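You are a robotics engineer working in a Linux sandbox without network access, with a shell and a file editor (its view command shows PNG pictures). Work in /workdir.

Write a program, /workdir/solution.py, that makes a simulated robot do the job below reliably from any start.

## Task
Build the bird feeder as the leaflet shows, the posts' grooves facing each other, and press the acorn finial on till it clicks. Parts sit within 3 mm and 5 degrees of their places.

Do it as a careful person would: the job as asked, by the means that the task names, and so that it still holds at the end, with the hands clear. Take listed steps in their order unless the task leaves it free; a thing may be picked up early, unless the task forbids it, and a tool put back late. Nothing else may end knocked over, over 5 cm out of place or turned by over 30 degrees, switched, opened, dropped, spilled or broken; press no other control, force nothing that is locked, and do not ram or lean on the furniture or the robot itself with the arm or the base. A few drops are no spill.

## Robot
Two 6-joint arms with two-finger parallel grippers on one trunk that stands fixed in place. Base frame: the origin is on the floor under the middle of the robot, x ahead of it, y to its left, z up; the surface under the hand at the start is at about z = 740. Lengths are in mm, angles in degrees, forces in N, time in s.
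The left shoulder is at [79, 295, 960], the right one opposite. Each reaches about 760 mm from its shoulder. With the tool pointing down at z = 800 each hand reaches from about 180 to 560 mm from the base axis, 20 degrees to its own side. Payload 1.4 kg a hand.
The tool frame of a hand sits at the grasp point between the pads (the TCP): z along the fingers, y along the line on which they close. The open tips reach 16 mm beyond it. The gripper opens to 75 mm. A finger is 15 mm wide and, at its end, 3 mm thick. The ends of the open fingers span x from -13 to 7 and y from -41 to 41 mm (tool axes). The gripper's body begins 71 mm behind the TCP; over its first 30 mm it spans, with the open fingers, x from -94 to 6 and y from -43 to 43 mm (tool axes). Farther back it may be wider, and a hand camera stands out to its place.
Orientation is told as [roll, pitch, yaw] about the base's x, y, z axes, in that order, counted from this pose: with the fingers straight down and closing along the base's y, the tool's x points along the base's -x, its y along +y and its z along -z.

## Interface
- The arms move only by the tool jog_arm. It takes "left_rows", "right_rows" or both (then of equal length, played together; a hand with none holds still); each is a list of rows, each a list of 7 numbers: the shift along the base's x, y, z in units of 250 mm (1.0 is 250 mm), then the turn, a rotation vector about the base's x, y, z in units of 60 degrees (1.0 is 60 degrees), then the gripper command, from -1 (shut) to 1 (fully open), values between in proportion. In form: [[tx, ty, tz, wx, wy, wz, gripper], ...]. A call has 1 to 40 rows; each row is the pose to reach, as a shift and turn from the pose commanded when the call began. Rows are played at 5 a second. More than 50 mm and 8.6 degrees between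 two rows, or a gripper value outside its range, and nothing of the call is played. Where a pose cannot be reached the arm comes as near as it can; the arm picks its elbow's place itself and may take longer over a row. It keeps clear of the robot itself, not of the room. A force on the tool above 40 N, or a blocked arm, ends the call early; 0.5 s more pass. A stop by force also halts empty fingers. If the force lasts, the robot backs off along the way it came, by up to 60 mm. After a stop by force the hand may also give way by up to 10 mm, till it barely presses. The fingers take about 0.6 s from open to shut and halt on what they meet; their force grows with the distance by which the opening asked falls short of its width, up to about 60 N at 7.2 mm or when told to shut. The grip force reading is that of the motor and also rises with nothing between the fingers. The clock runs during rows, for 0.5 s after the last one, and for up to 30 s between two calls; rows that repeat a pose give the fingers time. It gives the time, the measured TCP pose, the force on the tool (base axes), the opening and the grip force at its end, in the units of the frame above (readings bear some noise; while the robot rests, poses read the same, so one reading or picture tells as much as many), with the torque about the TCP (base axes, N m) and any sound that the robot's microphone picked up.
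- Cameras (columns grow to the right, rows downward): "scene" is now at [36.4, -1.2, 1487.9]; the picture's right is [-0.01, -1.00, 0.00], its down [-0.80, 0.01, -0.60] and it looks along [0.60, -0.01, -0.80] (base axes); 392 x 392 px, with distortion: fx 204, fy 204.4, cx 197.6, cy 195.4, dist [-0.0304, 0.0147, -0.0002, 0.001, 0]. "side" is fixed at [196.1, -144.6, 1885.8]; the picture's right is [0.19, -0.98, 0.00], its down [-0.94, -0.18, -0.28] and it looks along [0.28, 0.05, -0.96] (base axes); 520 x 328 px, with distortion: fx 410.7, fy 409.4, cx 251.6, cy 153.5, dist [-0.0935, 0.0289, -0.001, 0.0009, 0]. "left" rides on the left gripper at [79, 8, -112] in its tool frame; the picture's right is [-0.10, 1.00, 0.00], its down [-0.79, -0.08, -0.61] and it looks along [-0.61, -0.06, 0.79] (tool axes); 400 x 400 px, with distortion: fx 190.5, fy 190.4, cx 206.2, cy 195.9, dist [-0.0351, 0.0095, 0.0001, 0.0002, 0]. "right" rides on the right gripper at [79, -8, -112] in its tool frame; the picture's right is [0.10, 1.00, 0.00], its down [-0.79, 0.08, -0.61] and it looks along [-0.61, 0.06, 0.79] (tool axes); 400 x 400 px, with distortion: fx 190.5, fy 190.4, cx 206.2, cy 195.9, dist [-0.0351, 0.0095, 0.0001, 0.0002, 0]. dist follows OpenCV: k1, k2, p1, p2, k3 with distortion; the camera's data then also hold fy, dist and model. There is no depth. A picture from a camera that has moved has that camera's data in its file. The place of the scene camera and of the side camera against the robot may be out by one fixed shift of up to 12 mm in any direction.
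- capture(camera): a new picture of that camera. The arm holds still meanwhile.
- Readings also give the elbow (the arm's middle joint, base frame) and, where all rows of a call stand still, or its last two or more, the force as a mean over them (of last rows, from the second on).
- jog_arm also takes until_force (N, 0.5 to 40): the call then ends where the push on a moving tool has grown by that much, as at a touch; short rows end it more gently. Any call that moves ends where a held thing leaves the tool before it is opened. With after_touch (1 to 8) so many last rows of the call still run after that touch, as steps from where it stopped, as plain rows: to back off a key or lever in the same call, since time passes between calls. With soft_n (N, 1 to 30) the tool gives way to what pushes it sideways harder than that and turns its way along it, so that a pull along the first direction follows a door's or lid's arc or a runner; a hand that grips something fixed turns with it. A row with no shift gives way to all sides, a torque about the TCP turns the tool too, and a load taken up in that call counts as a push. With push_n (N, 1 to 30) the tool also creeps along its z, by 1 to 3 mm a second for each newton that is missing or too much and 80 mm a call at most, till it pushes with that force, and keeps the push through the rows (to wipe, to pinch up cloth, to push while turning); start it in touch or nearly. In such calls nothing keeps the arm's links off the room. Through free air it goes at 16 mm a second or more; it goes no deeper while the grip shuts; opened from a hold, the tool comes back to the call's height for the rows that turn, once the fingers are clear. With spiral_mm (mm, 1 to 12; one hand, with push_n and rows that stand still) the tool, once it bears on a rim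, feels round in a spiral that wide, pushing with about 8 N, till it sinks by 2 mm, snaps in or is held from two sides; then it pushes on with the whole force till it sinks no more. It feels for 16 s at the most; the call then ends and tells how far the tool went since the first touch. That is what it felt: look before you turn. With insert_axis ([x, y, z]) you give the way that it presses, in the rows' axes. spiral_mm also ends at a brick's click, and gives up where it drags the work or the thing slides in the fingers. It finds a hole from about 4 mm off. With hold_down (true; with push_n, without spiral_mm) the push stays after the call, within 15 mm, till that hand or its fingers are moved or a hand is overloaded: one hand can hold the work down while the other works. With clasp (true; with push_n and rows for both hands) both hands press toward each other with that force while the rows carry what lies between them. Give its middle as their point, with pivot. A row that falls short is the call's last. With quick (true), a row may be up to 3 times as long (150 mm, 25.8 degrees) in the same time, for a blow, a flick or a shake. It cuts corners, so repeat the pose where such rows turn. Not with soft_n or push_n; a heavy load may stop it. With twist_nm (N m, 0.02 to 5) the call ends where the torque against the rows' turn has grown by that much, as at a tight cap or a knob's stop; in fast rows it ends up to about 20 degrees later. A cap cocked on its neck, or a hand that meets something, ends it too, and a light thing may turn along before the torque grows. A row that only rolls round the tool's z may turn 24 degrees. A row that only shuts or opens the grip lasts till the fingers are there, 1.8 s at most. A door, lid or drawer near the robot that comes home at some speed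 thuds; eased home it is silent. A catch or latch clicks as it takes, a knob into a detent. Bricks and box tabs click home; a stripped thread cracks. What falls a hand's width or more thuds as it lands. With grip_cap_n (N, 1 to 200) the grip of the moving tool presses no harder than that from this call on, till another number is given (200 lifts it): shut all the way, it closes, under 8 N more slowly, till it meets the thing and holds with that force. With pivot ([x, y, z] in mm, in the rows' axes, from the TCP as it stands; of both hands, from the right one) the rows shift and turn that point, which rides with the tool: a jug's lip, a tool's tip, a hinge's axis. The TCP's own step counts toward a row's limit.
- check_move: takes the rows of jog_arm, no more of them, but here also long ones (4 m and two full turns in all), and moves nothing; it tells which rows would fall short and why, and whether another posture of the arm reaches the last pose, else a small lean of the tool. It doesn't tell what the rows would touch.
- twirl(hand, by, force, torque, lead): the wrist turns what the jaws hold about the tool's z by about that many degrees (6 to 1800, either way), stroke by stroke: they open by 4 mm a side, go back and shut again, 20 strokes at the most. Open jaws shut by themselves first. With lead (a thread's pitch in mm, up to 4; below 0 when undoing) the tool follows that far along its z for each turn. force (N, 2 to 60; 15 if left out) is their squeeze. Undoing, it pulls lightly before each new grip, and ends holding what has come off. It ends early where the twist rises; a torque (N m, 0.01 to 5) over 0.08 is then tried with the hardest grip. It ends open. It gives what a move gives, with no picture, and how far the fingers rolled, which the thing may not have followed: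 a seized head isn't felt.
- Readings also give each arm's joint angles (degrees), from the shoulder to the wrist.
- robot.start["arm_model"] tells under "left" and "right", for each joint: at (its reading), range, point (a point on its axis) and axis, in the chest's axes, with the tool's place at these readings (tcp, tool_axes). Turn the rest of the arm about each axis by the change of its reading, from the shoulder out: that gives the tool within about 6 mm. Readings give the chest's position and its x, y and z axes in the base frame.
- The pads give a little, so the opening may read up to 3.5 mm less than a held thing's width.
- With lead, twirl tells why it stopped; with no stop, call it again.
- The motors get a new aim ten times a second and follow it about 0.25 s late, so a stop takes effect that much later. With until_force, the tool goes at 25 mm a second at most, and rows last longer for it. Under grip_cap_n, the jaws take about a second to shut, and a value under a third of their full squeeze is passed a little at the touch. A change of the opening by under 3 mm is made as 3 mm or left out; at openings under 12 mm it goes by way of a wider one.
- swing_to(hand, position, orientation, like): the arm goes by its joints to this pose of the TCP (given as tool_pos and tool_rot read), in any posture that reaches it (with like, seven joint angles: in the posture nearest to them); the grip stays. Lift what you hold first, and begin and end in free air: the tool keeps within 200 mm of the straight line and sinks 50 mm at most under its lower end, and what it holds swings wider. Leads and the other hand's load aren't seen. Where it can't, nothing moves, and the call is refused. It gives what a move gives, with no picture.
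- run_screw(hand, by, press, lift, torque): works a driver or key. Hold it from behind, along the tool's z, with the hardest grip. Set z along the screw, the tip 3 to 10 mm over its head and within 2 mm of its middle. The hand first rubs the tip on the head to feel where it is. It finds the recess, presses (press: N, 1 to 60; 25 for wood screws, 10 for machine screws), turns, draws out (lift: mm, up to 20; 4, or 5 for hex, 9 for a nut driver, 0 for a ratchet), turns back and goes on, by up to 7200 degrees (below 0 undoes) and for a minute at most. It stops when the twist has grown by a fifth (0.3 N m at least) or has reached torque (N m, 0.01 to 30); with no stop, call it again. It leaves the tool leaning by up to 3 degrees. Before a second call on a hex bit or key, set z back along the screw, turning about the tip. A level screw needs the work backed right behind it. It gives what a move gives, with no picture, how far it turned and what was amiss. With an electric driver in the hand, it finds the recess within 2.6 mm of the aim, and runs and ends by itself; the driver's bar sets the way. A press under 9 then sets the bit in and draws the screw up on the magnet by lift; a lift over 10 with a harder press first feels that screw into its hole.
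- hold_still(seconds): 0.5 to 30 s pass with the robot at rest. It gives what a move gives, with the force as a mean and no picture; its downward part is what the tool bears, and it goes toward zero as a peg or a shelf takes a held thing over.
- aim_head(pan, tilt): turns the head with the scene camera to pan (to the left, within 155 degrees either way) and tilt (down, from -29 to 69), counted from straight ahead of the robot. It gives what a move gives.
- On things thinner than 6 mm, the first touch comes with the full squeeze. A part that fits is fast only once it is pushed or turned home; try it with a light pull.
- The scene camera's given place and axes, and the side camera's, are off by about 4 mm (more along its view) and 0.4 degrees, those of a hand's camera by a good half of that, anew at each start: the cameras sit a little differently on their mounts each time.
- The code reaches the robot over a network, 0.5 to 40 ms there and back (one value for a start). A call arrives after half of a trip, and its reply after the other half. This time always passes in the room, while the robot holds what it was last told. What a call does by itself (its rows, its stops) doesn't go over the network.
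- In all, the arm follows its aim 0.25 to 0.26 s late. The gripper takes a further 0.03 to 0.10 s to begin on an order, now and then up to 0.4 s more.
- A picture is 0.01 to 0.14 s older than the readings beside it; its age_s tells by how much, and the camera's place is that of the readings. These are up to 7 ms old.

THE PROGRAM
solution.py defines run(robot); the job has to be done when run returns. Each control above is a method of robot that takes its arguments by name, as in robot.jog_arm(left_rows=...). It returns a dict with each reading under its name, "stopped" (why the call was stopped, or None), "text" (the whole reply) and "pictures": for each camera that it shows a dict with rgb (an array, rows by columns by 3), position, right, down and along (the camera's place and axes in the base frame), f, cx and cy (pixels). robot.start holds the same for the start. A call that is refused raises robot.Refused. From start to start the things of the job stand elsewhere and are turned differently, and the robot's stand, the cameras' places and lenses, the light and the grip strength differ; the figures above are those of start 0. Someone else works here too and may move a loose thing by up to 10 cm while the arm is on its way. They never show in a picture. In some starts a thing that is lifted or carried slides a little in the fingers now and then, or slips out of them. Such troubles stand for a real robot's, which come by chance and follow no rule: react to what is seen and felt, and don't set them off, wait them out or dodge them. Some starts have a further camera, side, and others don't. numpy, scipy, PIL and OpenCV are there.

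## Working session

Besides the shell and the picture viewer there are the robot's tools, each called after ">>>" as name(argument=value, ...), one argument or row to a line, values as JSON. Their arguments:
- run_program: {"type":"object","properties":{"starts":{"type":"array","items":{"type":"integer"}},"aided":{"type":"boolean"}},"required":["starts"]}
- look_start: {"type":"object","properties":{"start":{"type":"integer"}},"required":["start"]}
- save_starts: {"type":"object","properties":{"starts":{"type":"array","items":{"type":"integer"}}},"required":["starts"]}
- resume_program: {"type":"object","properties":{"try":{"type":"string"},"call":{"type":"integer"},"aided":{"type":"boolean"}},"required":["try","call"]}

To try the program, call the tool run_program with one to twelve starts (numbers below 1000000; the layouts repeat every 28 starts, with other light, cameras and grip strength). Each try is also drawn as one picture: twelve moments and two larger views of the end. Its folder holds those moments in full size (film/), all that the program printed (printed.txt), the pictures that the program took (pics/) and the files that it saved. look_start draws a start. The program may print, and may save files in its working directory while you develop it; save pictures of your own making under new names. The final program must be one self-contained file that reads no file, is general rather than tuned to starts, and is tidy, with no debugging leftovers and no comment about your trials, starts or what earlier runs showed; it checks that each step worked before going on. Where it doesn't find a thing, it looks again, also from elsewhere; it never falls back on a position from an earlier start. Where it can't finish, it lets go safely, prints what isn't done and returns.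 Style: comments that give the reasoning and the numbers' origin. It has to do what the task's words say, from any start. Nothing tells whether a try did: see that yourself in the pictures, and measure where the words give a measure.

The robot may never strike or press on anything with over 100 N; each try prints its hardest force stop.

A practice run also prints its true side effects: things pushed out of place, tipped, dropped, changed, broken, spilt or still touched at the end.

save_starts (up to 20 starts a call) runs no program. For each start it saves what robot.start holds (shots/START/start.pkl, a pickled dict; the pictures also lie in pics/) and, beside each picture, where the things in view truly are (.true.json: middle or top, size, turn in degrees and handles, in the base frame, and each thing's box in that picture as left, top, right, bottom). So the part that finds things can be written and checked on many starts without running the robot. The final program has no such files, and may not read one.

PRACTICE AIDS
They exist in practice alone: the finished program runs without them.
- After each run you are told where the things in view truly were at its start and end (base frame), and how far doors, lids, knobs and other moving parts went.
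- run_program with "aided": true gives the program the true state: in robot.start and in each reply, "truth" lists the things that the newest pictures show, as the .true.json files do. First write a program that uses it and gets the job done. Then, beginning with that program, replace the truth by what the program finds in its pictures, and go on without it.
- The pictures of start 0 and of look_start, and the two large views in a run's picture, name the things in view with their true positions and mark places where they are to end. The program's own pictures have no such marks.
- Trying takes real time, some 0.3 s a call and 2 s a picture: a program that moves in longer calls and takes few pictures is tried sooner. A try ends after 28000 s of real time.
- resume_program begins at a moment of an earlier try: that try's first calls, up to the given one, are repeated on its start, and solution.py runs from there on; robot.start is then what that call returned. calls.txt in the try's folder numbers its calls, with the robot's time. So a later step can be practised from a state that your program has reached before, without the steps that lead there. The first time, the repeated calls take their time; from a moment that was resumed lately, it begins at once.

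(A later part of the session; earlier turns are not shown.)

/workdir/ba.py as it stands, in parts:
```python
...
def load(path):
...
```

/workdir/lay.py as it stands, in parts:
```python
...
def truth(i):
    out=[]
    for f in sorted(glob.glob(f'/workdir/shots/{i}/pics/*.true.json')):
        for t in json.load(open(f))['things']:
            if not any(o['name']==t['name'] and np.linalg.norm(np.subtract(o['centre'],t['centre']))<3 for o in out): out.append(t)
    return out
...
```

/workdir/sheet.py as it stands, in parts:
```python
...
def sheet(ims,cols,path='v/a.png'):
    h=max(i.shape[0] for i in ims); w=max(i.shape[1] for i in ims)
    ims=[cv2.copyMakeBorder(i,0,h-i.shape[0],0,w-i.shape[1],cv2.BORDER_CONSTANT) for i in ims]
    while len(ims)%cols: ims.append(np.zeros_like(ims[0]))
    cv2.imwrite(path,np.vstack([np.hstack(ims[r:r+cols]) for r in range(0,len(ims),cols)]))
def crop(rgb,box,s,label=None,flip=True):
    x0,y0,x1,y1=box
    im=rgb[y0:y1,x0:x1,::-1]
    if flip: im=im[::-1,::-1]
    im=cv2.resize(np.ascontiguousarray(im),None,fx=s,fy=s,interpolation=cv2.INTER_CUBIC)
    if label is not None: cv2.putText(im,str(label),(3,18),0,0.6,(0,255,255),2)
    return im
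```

View /workdir/start0/pics/000_scene.png

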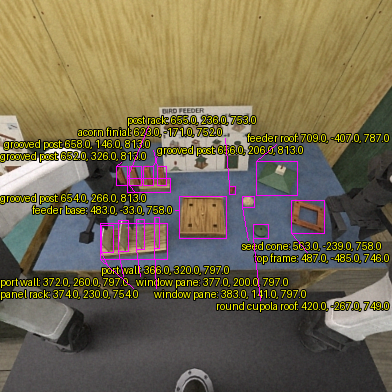

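```bash
cd /workdir && cat explib.py prog.py sheet.py lay.py models0.py && python lay.py && ls runs/005_start26 runs/005_start26/pics | head -80
```

```text
import numpy as np, pickle, time
from scipy.spatial.transform import Rotation as Rot
np.set_printoptions(precision=2,suppress=True,linewidth=170)
R0=np.diag([-1.,1,-1])
def rpy2R(r): return Rot.from_euler('xyz',r,degrees=True).as_matrix()@R0
def R2rpy(R): return Rot.from_matrix(R@R0.T).as_euler('xyz',degrees=True)
def Rx(a): c,s=np.cos(np.radians(a)),np.sin(np.radians(a)); return np.array([[1,0,0],[0,c,-s],[0,s,c]])
def Ry(a): c,s=np.cos(np.radians(a)),np.sin(np.radians(a)); return np.array([[c,0,s],[0,1,0],[-s,0,c]])
def Rz(a): c,s=np.cos(np.radians(a)),np.sin(np.radians(a)); return np.array([[c,-s,0],[s,c,0],[0,0,1]])
SIDE={'left':1,'right':-1}
LO=np.array([-140,-88,2,-88,-88,-118]); HI=np.array([140,118,175,88,88,118])
def joints(res,h):
    q=res[h+'_joint angles']; s=SIDE[h]
    return np.array([-s*q[0],q[1],q[3],q[4],s*(q[5]-90),s*q[6]])
def fk(h,a):
    R=Rz(a[0]); p=np.array([60,300*SIDE[h],960.])+R@[20,0,0]
    R=R@Ry(a[1]); p=p+R@[0,0,264]
    R=R@Ry(a[2]-90); p=p+R@[245,0,60]
    R=R@Ry(a[3]-90); p=p+R@[0,0,-74]
    R=R@Rx(a[4])@Rz(a[5])@R0
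    return p+R@[44,0,166.3],R
def ik(h,p,R):
    w=np.asarray(p)-R@[44,0,166.3]-[60,300*SIDE[h],960.]
    a1=np.degrees(np.arctan2(w[1],w[0]))
    M=Rz(-a1)@R@R0
    a5=np.degrees(np.arcsin(-M[1,2])); pit=np.degrees(np.arctan2(M[0,2],M[2,2])); a6=np.degrees(np.arctan2(M[1,0],M[1,1]))
    e=np.array([np.hypot(w[0],w[1])-20,0,w[2]])+Ry(pit)@[0,0,74]
    d=np.hypot(e[0],e[2]); l1,l2=264,np.hypot(245,60)
    c=(d*d-l1*l1-l2*l2)/(2*l1*l2)
    if abs(c)>1: return None
    b=np.arccos(c)
    a2=np.degrees(np.arctan2(e[0],e[2])-np.arctan2(l2*np.sin(b),l1+l2*np.cos(b)))
    a3=np.degrees(b+np.arctan2(60,245))
    a=np.array([a1,a2,a3,pit+180-a2-a3,a5,a6])
    return a if np.all(a>=LO) and np.all(a<=HI) else None
class Bot:
    def __init__(s,robot):
        s.r=robot; s.last=robot.start; s.log=[]
        s.cmd={h:(np.array(s.last[h+'_tool_pos'],float),rpy2R(s.last[h+'_tool_rot'])) for h in('left','right')}
        s.g={'left':1.,'right':1.}
    def rec(s,tag,res):
        if 't' in res: s.last=res
        s.log.append((tag,{h:(s.cmd[h][0].copy(),s.cmd[h][1].copy()) for h in s.cmd},{**s.last,**res,'pictures':res.get('pictures',{})}))
    def play(s,h,poses,g=None,**kw):
        if g is not None: s.g[h]=g
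        while poses:
            p0,Ra=s.cmd[h]; part,poses=poses[:40],poses[40:]
            rows=[list((p-p0)/250)+list(Rot.from_matrix(R@Ra.T).as_rotvec(degrees=True)/60)+[s.g[h]] for p,R in part]
            res=s.r.jog_arm(**{h+'_rows':rows},**kw)
            s.cmd[h]=part[-1]
            if res['stopped'] or 'out of reach' in res['text']:
                print('   !',res['stopped'],[x for x in res['text'].split('\n') if 'reach' in x])
                s.cmd[h]=(np.array(res[h+'_tool_pos'],float),rpy2R(res[h+'_tool_rot']))
            s.rec('move '+h,res)
        return res
    def move(s,h,p,R,g=None,step=30,astep=6,hold=1,**kw):
        p0,Ra=s.cmd[h]; p=np.array(p,float)
        w=Rot.from_matrix(R@Ra.T).as_rotvec(degrees=True)
        n=max(1,int(np.ceil(max(np.linalg.norm(p-p0)/step,np.linalg.norm(w)/astep))))
        return s.play(h,[(p0+(p-p0)*k/n,Rot.from_rotvec(w*k/n,degrees=True).as_matrix()@Ra) for k in list(range(1,n+1))+[n]*hold],g,**kw)
    def movej(s,h,a,g=None,hold=1,step=30,astep=6,**kw):
        a0=ik(h,*s.cmd[h])
        if a0 is None: a0=joints(s.last,h)
        for n in range(1,200):
            P=[fk(h,a0+(a-a0)*k/n) for k in range(n+1)]
            if all(np.linalg.norm(x[0]-y[0])<step and Rot.from_matrix(x[1]@y[1].T).magnitude()<np.radians(astep) for x,y in zip(P,P[1:])): break
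        return s.play(h,P[1:]+[P[-1]]*hold,g,**kw)
    def cap(s,c,tag=''):
        res=s.r.capture(camera=c); s.rec('cap '+c+' '+tag,res); return res
    def save(s): pickle.dump(s.log,open('log.pkl','wb'))
    def view(s,h,target,yaw,pitch,off,tag,safe=930,roll=0):
        R=rpy2R([roll,pitch,yaw]); p=np.array(target)-R@off
        a=ik(h,p,R); up=ik(h,[p[0],p[1],max(p[2],safe)],R)
        if a is None or up is None: print('unreachable',tag,yaw,pitch); return
        pc,Rc=s.cmd[h]
        if pc[2]<safe: s.move(h,[pc[0],pc[1],safe],Rc,hold=0)
        s.movej(h,up,hold=0); s.move(h,p,R); s.cap(h,tag)
def run(robot):
    b=Bot(robot); rng=np.random.default_rng(0)
    try:
        H='left'
        a0=ik(H,[470,60,900],rpy2R([0,-35,-5]))
        b.movej(H,a0); d=np.zeros(6)
        for k in range(90):
            d=np.clip(d+rng.normal(0,.7,6)*(rng.random(6)<.6),-3,3)
            b.play(H,[fk(H,a0+d)])
        b.movej(H,ik(H,[320,300,960],rpy2R([0,0,0])))
        H='right'; R=rpy2R([0,-40,10])
        b.movej(H,ik(H,[520,-340,850],R),g=-1)
        for z in [770,760,755,750,745,740,735,730,720,710,700,690,680,690,700,720,740,770]:
            r=b.move(H,[520,-340,z],R,step=5,hold=2)
            if r['stopped']: break
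        b.move(H,[520,-340,900],R)
    finally:
        b.save()
import pickle,cv2,numpy as np,sys
def sheet(ims,cols,path='v/a.png'):
    h=max(i.shape[0] for i in ims); w=max(i.shape[1] for i in ims)
    ims=[cv2.copyMakeBorder(i,0,h-i.shape[0],0,w-i.shape[1],cv2.BORDER_CONSTANT) for i in ims]
    while len(ims)%cols: ims.append(np.zeros_like(ims[0]))
    cv2.imwrite(path,np.vstack([np.hstack(ims[r:r+cols]) for r in range(0,len(ims),cols)]))
def crop(rgb,box,s,label=None,flip=True):
    x0,y0,x1,y1=box
    im=rgb[y0:y1,x0:x1,::-1]
    if flip: im=im[::-1,::-1]
    im=cv2.resize(np.ascontiguousarray(im),None,fx=s,fy=s,interpolation=cv2.INTER_CUBIC)
    if label is not None: cv2.putText(im,str(label),(3,18),0,0.6,(0,255,255),2)
    return im
import pickle, json, numpy as np, glob
def truth(i):
    out=[]
    for f in sorted(glob.glob(f'/workdir/shots/{i}/pics/*.true.json')):
        for t in json.load(open(f))['things']:
            if not any(o['name']==t['name'] and np.linalg.norm(np.subtract(o['centre'],t['centre']))<3 for o in out): out.append(t)
    return out
if __name__=='__main__':
  for i in range(28):
    s=pickle.load(open(f'shots/{i}/start.pkl','rb'))
    T=truth(i)
    r=[]
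    for n in ['feeder base','post rack','panel rack','seed cone','top frame','feeder roof','round cupola roof','acorn finial']:
        t=[x for x in T if x['name']==n]
        r.append('%4d,%4d,%4d'%(t[0]['centre'][0],t[0]['centre'][1],t[0]['yaw']) if t else ' '*14)
    print('%2d'%i,len(s['pictures']),'|'.join(r), set(x['name'] for x in T)-{'feeder base','post rack','panel rack','seed cone','top frame','feeder roof','round cupola roof','acorn finial','grooved post','port wall','window pane'}, T[0]['foot_top_z'])
from vis import *
D=dict(b_a=90,b_h=36,b_floor=28,b_in=84,s_at=51,s_a=6.5,peg_r=4,peg_z=40,
 p_a=12,p_z0=16,p_z1=118,pin_r=4,pin_z=127,g_w=2.5,g_d=5,
 f_a=63,f_in=39,f_h=12,f_hr=4.5,f_at=51,
 r_a=80,r_z0=8,r_z1=12,r_z2=55,r_b=18,r_z3=72,r_pr=3.5,r_z4=94,
 c_r=24,c_z1=12,c_r2=3,c_z2=36, u_r=28,u_z1=6,u_r2=6,u_z2=18,u_hr=4,
 w_a=42.5,w_t=2,w_h=98, pr_a=120,pr_b=30,pr_h=26, wr_a=120,wr_b=55,wr_h=28,
 a_r0=11,a_z1=11,a_r2=8,a_z2=13,a_r3=11.5,a_z3=18,a_r4=12,a_z4=23,a_r5=9,a_z5=30,a_r6=1.5,a_z6=36)
def build(name,D):
    d=type('d',(),D); s=Shape(); four=[(1,1),(-1,1),(-1,-1),(1,-1)]
    if name=='feeder base':
        s.prism(sq(d.b_a,0),sq(d.b_a,d.b_h),False).prism(sq(d.b_in,d.b_floor),sq(d.b_in,d.b_h),False).solid(np.r_[sq(d.b_a,0),sq(d.b_a,d.b_floor)])
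        m,t=(d.b_a+d.b_in)/2,(d.b_a-d.b_in)/2
        for k in(1,-1):
            s.solid(np.r_[sq(t,0,d.b_a,(k*m,0)),sq(t,d.b_h,d.b_a,(k*m,0))]).solid(np.r_[sq(d.b_a,0,t,(0,k*m)),sq(d.b_a,d.b_h,t,(0,k*m))])
        for i,j in four: s.loop(sq(d.s_a,d.b_floor,c=(i*d.s_at,j*d.s_at)))
        s.lathe([(0,d.b_floor),(d.peg_r,d.b_floor),(d.peg_r,d.peg_z),(0,d.peg_z)],sharp=(1,2))
    if name=='grooved post':
        a,w,e=d.p_a,d.g_w,d.p_a-d.g_d
        o=[(a,a),(w,a),(w,e),(-w,e),(-w,a),(-a,a),(-a,-a),(a,-a),(a,-w),(e,-w),(e,w),(a,w)]
        s.prism(np.array([(*p,d.p_z0) for p in o]),np.array([(*p,d.p_z1) for p in o]),False).solid(np.r_[sq(a,d.p_z0),sq(a,d.p_z1)])
        s.lathe([(0,d.p_z1),(d.pin_r,d.p_z1),(d.pin_r,d.pin_z),(0,d.pin_z)],sharp=())
    if name=='top frame':
        s.prism(sq(d.f_a,0),sq(d.f_a,d.f_h),False).prism(sq(d.f_in,0),sq(d.f_in,d.f_h),False)
        m,t=(d.f_a+d.f_in)/2,(d.f_a-d.f_in)/2
        for k in(1,-1):
            s.solid(np.r_[sq(t,0,d.f_a,(k*m,0)),sq(t,d.f_h,d.f_a,(k*m,0))]).solid(np.r_[sq(d.f_a,0,t,(0,k*m)),sq(d.f_a,d.f_h,t,(0,k*m))])
        for i,j in four: s.ring(d.f_hr,d.f_h,(i*d.f_at,j*d.f_at),12)
    if name=='feeder roof':
        s.prism(sq(d.r_a,d.r_z0),sq(d.r_a,d.r_z1)).prism(sq(d.r_a,d.r_z1),sq(d.r_b,d.r_z2)).prism(sq(d.r_b,d.r_z2),sq(d.r_b,d.r_z3))
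        s.lathe([(0,d.r_z3),(d.r_pr,d.r_z3),(d.r_pr,d.r_z4),(0,d.r_z4)],sharp=(1,))
    if name=='seed cone': s.lathe([(0,0),(d.c_r,0),(d.c_r,d.c_z1),(d.c_r2,d.c_z2),(0,d.c_z2)],sharp=(1,2))
    if name=='round cupola roof': s.lathe([(0,0),(d.u_r,0),(d.u_r,d.u_z1),(d.u_r2,d.u_z2),(0,d.u_z2)],sharp=(1,2)).ring(d.u_hr,d.u_z2,n=12)
    if name=='acorn finial': s.lathe([(0,0),(d.a_r0,0),(d.a_r0,d.a_z1),(d.a_r2,d.a_z2),(d.a_r3,d.a_z3),(d.a_r4,d.a_z4),(d.a_r5,d.a_z5),(d.a_r6,d.a_z6),(0,d.a_z6)],sharp=(1,))
    if name in('port wall','window pane'): s.prism(sq(d.w_a,0,d.w_t),sq(d.w_a,d.w_h,d.w_t))
    if name=='post rack': s.prism(sq(d.pr_a,0,d.pr_b),sq(d.pr_a,d.pr_h,d.pr_b))
    if name=='panel rack': s.prism(sq(d.wr_a,0,d.wr_b),sq(d.wr_a,d.wr_h,d.wr_b))
    return s if s.hulls else None
def pose(t):
    c=t['centre']
    if t['name']=='acorn finial' and t['tilt']>45: return T(c,Rz(t['yaw'])@Ry(-t['tilt']))@T((0,0,-18))
    return T((c[0],c[1],t['foot_top_z'][0]),Rz(t['yaw']))
 0 4  483, -33,  -1| 655, 236, -88| 374, 230, -85| 563,-239,-150| 487,-485,-113| 709,-407,  60| 420,-267, -95| 623,-171, -22 set() [740.0, 776.0]
 1 4  420, -60,  -1| 497, 351, -76| 350, 260, -94| 570,  86, -31| 400,-289,   5| 678,-262,  72| 613, -87,  11| 620,   3, -60 set() [740.0, 776.0]
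 2 4  376, -16, 116| 451, 257, -81| 285, 270,-107| 516,-189,  18| 326,-362,  77| 539,-450,-101| 403,-232,  15| 527,  27, -88 set() [740.0, 776.0]
 3 4  519, -35, 179|              | 440, 225, -95| 340, -59, 132| 345,-335,  95| 542,-489,  -9| 531,-223,-140| 469,-356,-177 set() [740.0, 776.0]
 4 4  446, -40,  -1|              | 360, 238,-100| 628,-173,-121| 459,-355,-112| 717,-363,-126| 361,-196,-124| 592, -41,  -1 set() [740.0, 776.0]
 5 4  409,  -7,-152| 640, 256, -87| 459, 316, -94| 509,-185,  19| 347,-341, 179| 562,-425, -88| 604, -55, -92| 566,-273,  94 set() [740.0, 776.0]
 6 4  345, -49,  93| 603, 162, -96| 381, 218,-116| 448,-204, 166| 357,-432,  73| 545,-372, 171| 328,-282, -79| 526,-240, -66 set() [740.0, 776.0]
 7 4  455, -34,  90| 532, 316, -72| 349, 250, -90| 276,-154,-120| 307,-393,  65| 523,-449,-107| 516,-296,-120| 292,  61,-137 set() [740.0, 776.0]
 8 4  513, -50, 105| 602, 237,-111| 374, 204, -91| 335, -71,-100| 435,-374, 178| 735,-408,  33| 335,-222, -47| 562,-284,-170 set() [740.0, 776.0]
 9 4  402, -53, -88| 594, 172, -81| 386, 194, -69| 567, -18,-105| 354,-439,-118| 561,-367, 170| 515,-199, 162| 330,-211,-142 set() [740.0, 776.0]
10 4  318,  13,  -9| 520, 291,-115| 281, 264, -73| 512,  -6,-140| 309,-399,   4| 537,-385,  40| 581,-114, -35| 422,-134,-150 set() [740.0, 776.0]
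11 4  417,  92,   0| 564, 246, -86| 385, 321, -85| 595,-173, 104| 403,-225,-178| 598,-394,-112| 632, -50,-117| 348, -82,-138 set() [740.0, 776.0]
12 4  427, -13, 171|              | 442, 233, -85| 456,-168,  56| 370,-383, 171| 551,-382,  -1| 643, -74, -99| 413,-249, 169 set() [740.0, 776.0]
13 4  420,  55, -94| 492, 292, -96| 366, 290, -88| 431,-114,  23| 291,-259, 157| 605,-315,  96| 216, -61,  63| 236, 138, -99 set() [740.0, 776.0]
14 4  492, -34,  76| 538, 272, -90| 398, 213, -92| 657, -33,  69| 429,-253, -87| 571,-462,  64| 321, -76,  26| 582,-202, -58 set() [740.0, 776.0]
15 4  598,  14, 129|              | 416, 341, -94| 378,  50, 154| 423,-381,  92| 595,-370, 177| 514,-198,-165| 596,-243, 108 set() [740.0, 776.0]
16 4  499,  26, -73|              | 472, 362, -95| 660, 130,  72| 389,-362,  97| 675,-320,  -6| 350,-164,-149| 456,-231,-154 set() [740.0, 776.0]
17 4  485,  -4, -90| 535, 301, -77| 376, 228, -98| 659,-206,  84| 357,-291,   6| 526,-368, -87| 329,  19, 115| 471,-160,-103 set() [740.0, 776.0]
18 4  457, -24, 113| 608, 248, -89| 407, 242, -66| 467,-255, -96| 347,-396, -73| 551,-436,  78| 550,-214, 120| 343,-242, 140 set() [740.0, 776.0]
19 4  400, -40,  76| 596, 318, -72| 402, 235, -94| 558,  64, -74| 385,-416,   0| 569,-341, -71| 610, -65,  54| 322,-197,  22 set() [740.0, 776.0]
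20 4  477, -29,  98| 525, 223, -84| 306, 236, -84| 287,-245,-152| 427,-429,  20| 657,-358, 161| 283,  21,-167| 456,-202, -51 set() [740.0, 776.0]
21 4  485, -59,-102| 517, 242, -92| 338, 251, -73| 418,-286, 120| 272,-392, -73| 474,-482,  -2| 310,-257,  51| 343,-156,  99 set() [740.0, 776.0]
22 4  559, -67, -94| 561, 169, -93| 409, 252, -93| 367,-186, 100| 420,-390, -75| 637,-499, 140| 457,-235,  14| 391,-117, -50 set() [740.0, 776.0]
23 4  376,   0, 110| 568, 286, -83| 395, 290, -71| 569, -77, 101| 319,-384,   4| 504,-349,  80| 538,  57,   2| 639, -67,  54 set() [740.0, 776.0]
24 4  446,-119,-161| 533, 136,-102| 354, 203, -80| 624, -53,  27| 344,-513, -21| 637,-457, 172| 459,-290,  83| 272,-222, 112 set() [740.0, 776.0]
25 4  496,  89,   3| 532, 379, -82| 380, 332,-101| 438, -63, -97| 442,-285, -79| 663,-239, -37| 392,-153, -15| 350,  43,  93 set() [740.0, 776.0]
26 4  453, -42,-162| 465, 209,-110| 298, 222, -84| 538,-215,-102| 286,-404,-173| 499,-405, 125| 258,-255, 160| 471,-205, -39 set() [740.0, 776.0]
27 4  490, -89, -78|              | 482, 184, -66| 396,-335,-178| 423,-468, 110| 632,-377, -63| 439,-252,-172| 717,-121, -93 set() [740.0, 776.0]
runs/005_start26:
calls.txt
film
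film.png
log.pkl
pics
printed.txt
solution.py

runs/005_start26/pics:
000_left.json
000_left.png
000_right.json
000_right.png
000_scene.json
000_scene.png
000_side.json
000_side.png
005_right.json
005_right.png
010_right.json
010_right.png
015_right.json
015_right.png
020_right.json
020_right.png
025_right.json
025_right.png
030_right.json
030_right.png
035_right.json
035_right.png
040_right.json
040_right.png
045_right.json
045_right.png
049_right.json
049_right.png
055_right.json
055_right.png
060_right.json
060_right.png
065_right.json
065_right.png
070_right.json
070_right.png
075_right.json
075_right.png
080_right.json
080_right.png
085_right.json
085_right.png
090_right.json
090_right.png
094_right.json
094_right.png
099_right.json
099_right.png
104_left.json
104_left.png
109_left.json
109_left.png
113_left.json
113_left.png
118_left.json
118_left.png
123_left.json
123_left.png
127_left.json
127_left.png
132_left.json
132_left.png
136_left.json
136_left.png
141_left.json
141_left.png
145_left.json
145_left.png
```

```bash
cd /workdir && cat > t_sheet.py <<'E'
import pickle
from sheet import *
L=pickle.load(open('runs/005_start26/log.pkl','rb'))
ims=[]
for tag,cmd,r in L:
    if tag.startswith('cap'):
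        for c,p in r['pictures'].items():
            ims.append(crop(p['rgb'],(50,0,350,200),1.0,tag[4:]))
print(len(ims))
sheet(ims,5)
print(L[1][2].keys())
E
python t_sheet.py; python -c "
import pickle
s=pickle.load(open('/workdir/shots/0/start.pkl','rb'));print(s.keys());print({k:v for k,v in s['pictures']['left'].items() if k!='rgb'})"; python -c "
from lay import *
for t in truth(0): print(t)" | cut -c1-330
```

```text
30
dict_keys(['stopped', 'text', 't', 'left_tool_pos', 'left_tool_rot', 'left_ft_force', 'left_torque', 'left_finger_gap', 'left_grip_force', 'left_joint angles', 'left_elbow', 'right_tool_pos', 'right_tool_rot', 'right_ft_force', 'right_torque', 'right_finger_gap', 'right_grip_force', 'right_joint angles', 'right_elbow', "right joints allow a turn about the tool's z of", 'chest position', 'chest axes', 'head pan, tilt', 'truth', 'pictures'])
dict_keys(['stopped', 'text', 't', 'left_tool_pos', 'left_tool_rot', 'left_ft_force', 'left_torque', 'left_finger_gap', 'left_grip_force', 'left_joint angles', 'left_elbow', 'right_tool_pos', 'right_tool_rot', 'right_ft_force', 'right_torque', 'right_finger_gap', 'right_grip_force', 'right_joint angles', 'right_elbow', 'chest position', 'chest axes', 'head pan, tilt', 'pictures', 'arm_model'])
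{'position': array([ 246. ,  228.2, 1075.2]), 'right': array([0.0989, 0.995 , 0.0087]), 'down': array([ 0.7943, -0.0843,  0.6017]), 'along': array([ 0.5994, -0.0526, -0.7988]), 'f': 190.5, 'cx': 206.2, 'cy': 195.9, 'fy': 190.4, 'dist': array([-0.0351,  0.0095,  0.0001,  0.0002,  0.    ]), 'model': 'radial', 'age_s': 0.041}
{'name': 'feeder base', 'centre': [483.0, -33.0, 758.0], 'size': [180.0, 180.0, 36.0], 'yaw': -1.0, 'tilt': 0, 'foot_top_z': [740.0, 776.0], 'box': [37, 153, 144, 229]}
{'name': 'seed cone', 'centre': [563.0, -239.0, 758.0], 'size': [48.0, 48.0, 36.0], 'yaw': -150.0, 'tilt': 0, 'foot_top_z': [740.0, 776.0], 'box': [36, 213, 59, 231]}
{'name': 'grooved post', 'centre': [652.0, 326.0, 813.0], 'size': [24.0, 24.0, 127.0], 'yaw': -88.0, 'tilt': 0, 'foot_top_z': [750.0, 877.0], 'box': [259, 235, 267, 261]}
{'name': 'grooved post', 'centre': [654.0, 266.0, 813.0], 'size': [24.0, 24.0, 127.0], 'yaw': -88.0, 'tilt': 0, 'foot_top_z': [750.0, 877.0], 'box': [236, 236, 249, 262]}
{'name': 'grooved post', 'centre': [656.0, 206.0, 813.0], 'size': [24.0, 24.0, 127.0], 'yaw': -88.0, 'tilt': 0, 'foot_top_z': [750.0, 877.0], 'box': [212, 237, 223, 267]}
{'name': 'grooved post', 'centre': [658.0, 146.0, 813.0], 'size': [24.0, 24.0, 127.0], 'yaw': -88.0, 'tilt': 0, 'foot_top_z': [750.0, 877.0], 'box': [185, 239, 200, 284]}
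{'name': 'port wall', 'centre': [366.0, 320.0, 797.0], 'size': [85.0, 4.0, 98.0], 'yaw': 5.0, 'tilt': 0, 'foot_top_z': [748.0, 846.0], 'box': [272, 99, 294, 178]}
{'name': 'window pane', 'centre': [377.0, 200.0, 797.0], 'size': [85.0, 4.0, 98.0], 'yaw': 5.0, 'tilt': 0, 'foot_top_z': [748.0, 846.0], 'box': [190, 116, 208, 190]}
{'name': 'port wall', 'centre': [372.0, 260.0, 797.0], 'size': [85.0, 4.0, 98.0], 'yaw': 5.0, 'tilt': 0, 'foot_top_z': [748.0, 846.0], 'box': [232, 108, 247, 185]}
{'name': 'window pane', 'centre': [383.0, 141.0, 797.0], 'size': [85.0, 4.0, 98.0], 'yaw': 5.0, 'tilt': 0, 'foot_top_z': [748.0, 846.0], 'box': [145, 124, 176, 196]}
{'name': 'top frame', 'centre': [487.0, -485.0, 746.0], 'size': [126.0, 126.0, 12.0], 'yaw': -113.0, 'tilt': 0, 'foot_top_z': [740.0, 752.0]}
{'name': 'feeder roof', 'centre': [709.0, -407.0, 787.0], 'size': [160.0, 160.0, 94.0], 'yaw': 60.0, 'tilt': 0, 'foot_top_z': [740.0, 834.0], 'box': [-2, 234, 60, 281]}
{'name': 'round cupola roof', 'centre': [420.0, -267.0, 749.0], 'size': [56.0, 56.0, 18.0], 'yaw': -95.0, 'tilt': 0, 'foot_top_z': [740.0, 758.0], 'box': [-2, 169, 12, 189]}
{'name': 'acorn finial', 'centre': [623.0, -171.0, 752.0], 'size': [24.0, 24.0, 36.0], 'yaw': -22.0, 'tilt': 88, 'foot_top_z': [739.0, 764.0], 'box': [77, 230, 88, 242]}
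{'name': 'panel rack', 'centre': [374.0, 230.0, 754.0], 'size': [240.0, 110.0, 28.0], 'yaw': -85.0, 'tilt': 0, 'foot_top_z': [740.0, 768.0], 'box': [138, 83, 297, 175]}
{'name': 'post rack', 'centre': [655.0, 236.0, 753.0], 'size': [240.0, 60.0, 26.0], 'yaw': -88.0, 'tilt': 0, 'foot_top_z': [740.0, 766.0], 'box': [182, 222, 263, 249]}
```

View /workdir/v/a.png

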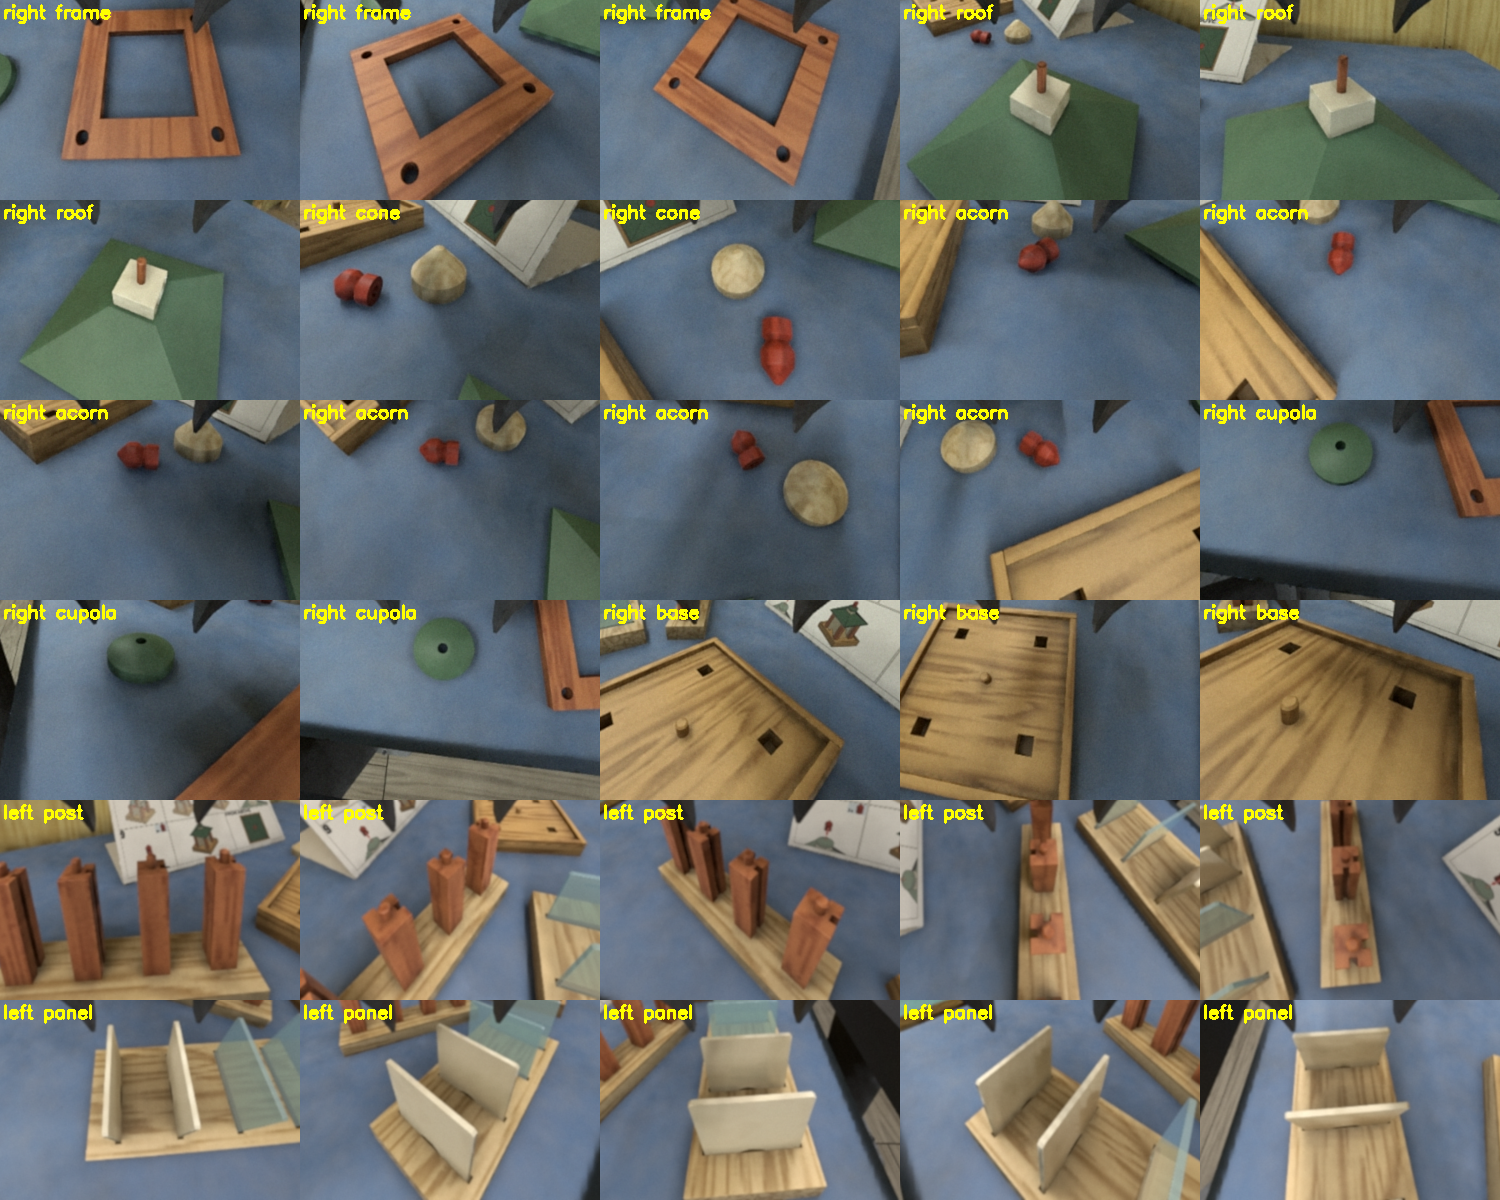

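```bash
cd /workdir && cat runs/005_start26/printed.txt | cut -c1-400 | head -40; grep -o 'leaflet[^;]*' -r runs/*/printed.txt | head; python - <<'E'
import pickle,cv2,numpy as np
from sheet import *
ims=[]
for i in range(0,28,1):
    s=pickle.load(open(f'/workdir/shots/{i}/start.pkl','rb'))
    ims.append(crop(s['pictures']['scene']['rgb'],(60,80,360,290),1.0,i,flip=False))
sheet(ims,5)
E
```

```text
unreachable frame 0 25
unreachable roof 0 0
unreachable cone 0 0
unreachable base 18 0
unreachable base 0 20
unreachable post -20 0
```

View /workdir/v/a.png

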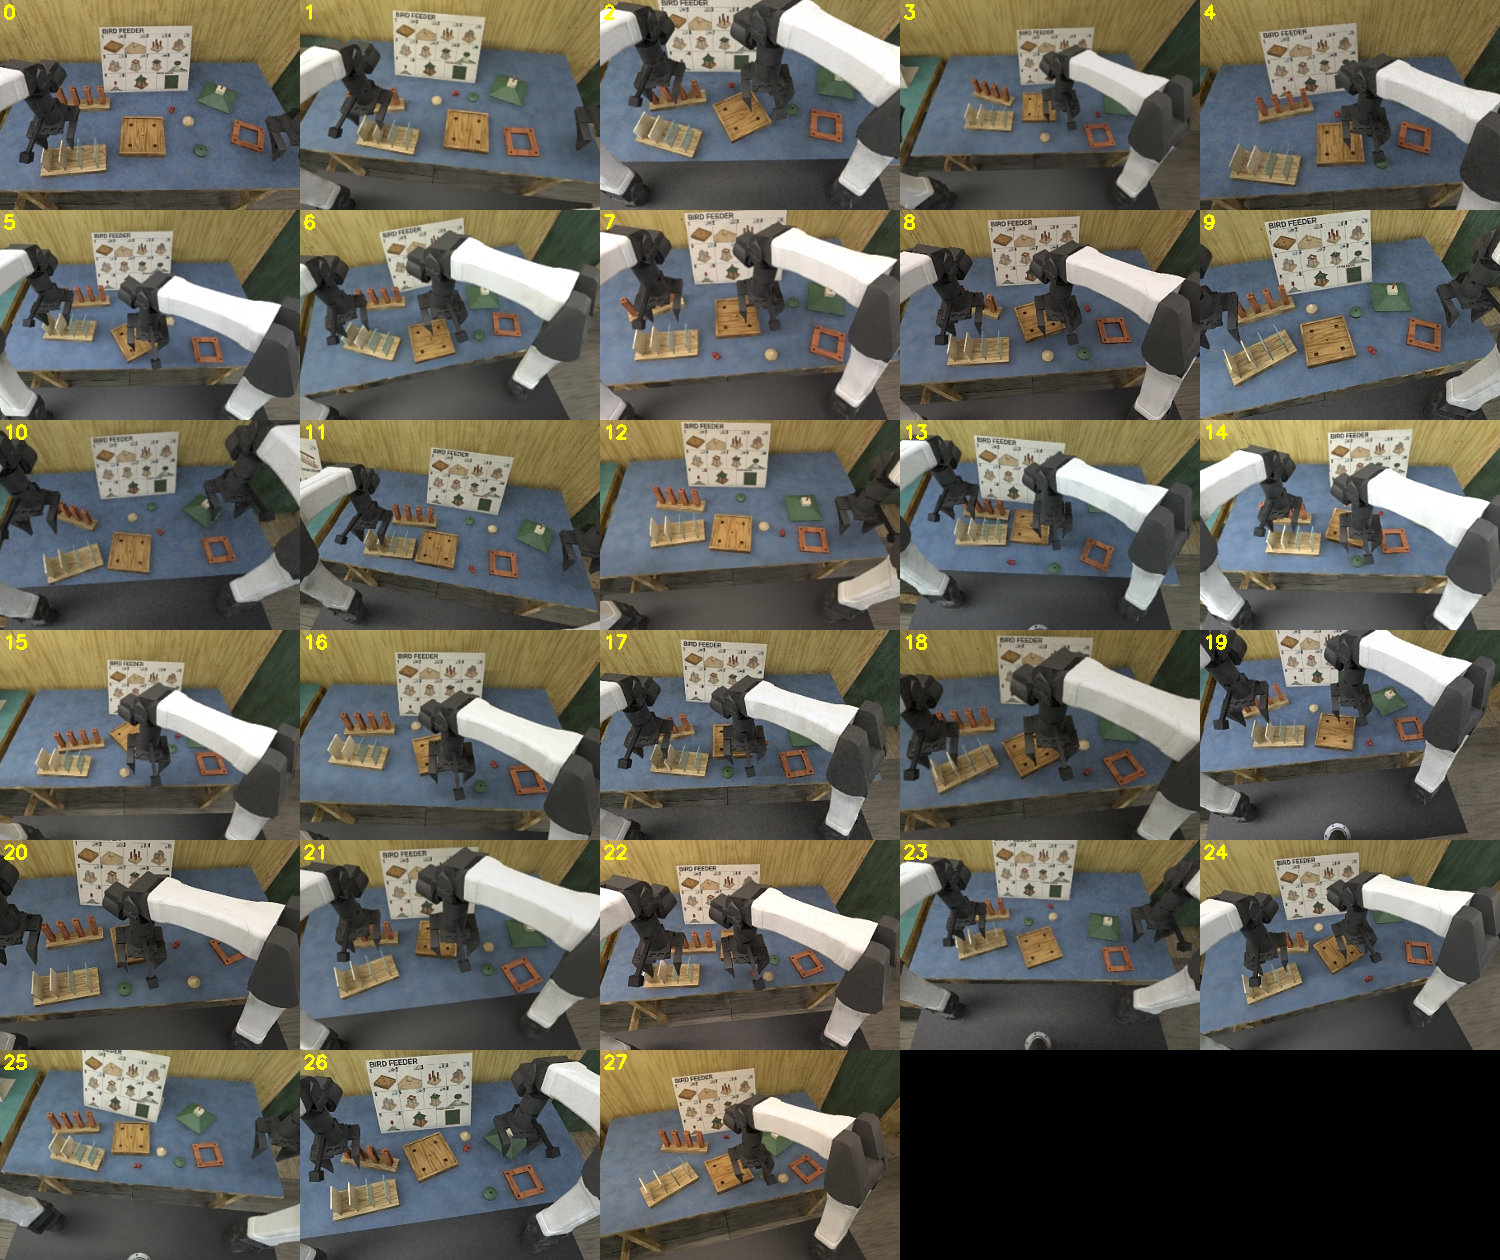

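```bash
cd /workdir && python - <<'E'
import pickle,cv2,numpy as np
from sheet import *
L=pickle.load(open('runs/004_start0/log.pkl','rb'))
ims=[]
for e in L:
    tag,r=e[0],e[-1]
    for c,p in r.get('pictures',{}).items():
        if c in('left','right') and tag.startswith('cap'):
            ims.append(crop(p['rgb'],(0,0,400,400),0.5,str(len(ims))+tag[4:]))
print(len(ims))
sheet(ims,7)
E
```

```text
14
```

View /workdir/v/a.png

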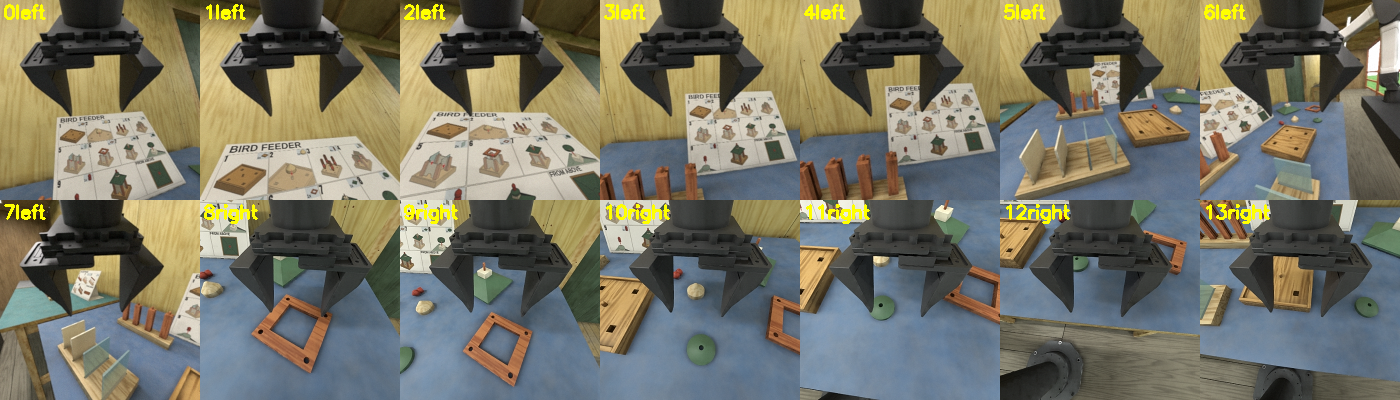

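```bash
cd /workdir && python - <<'E'
import pickle,cv2,numpy as np
from sheet import *
L=pickle.load(open('runs/004_start0/log.pkl','rb'))
P=[]
for e in L:
    tag,r=e[0],e[-1]
    for c,p in r.get('pictures',{}).items():
        if c in('left','right') and tag.startswith('cap'): P.append(p)
sheet([crop(P[2]['rgb'],(0,0,400,190),3.6),crop(P[1]['rgb'],(0,0,400,130),3.6)],1)
E
```

```text
(no output)
```

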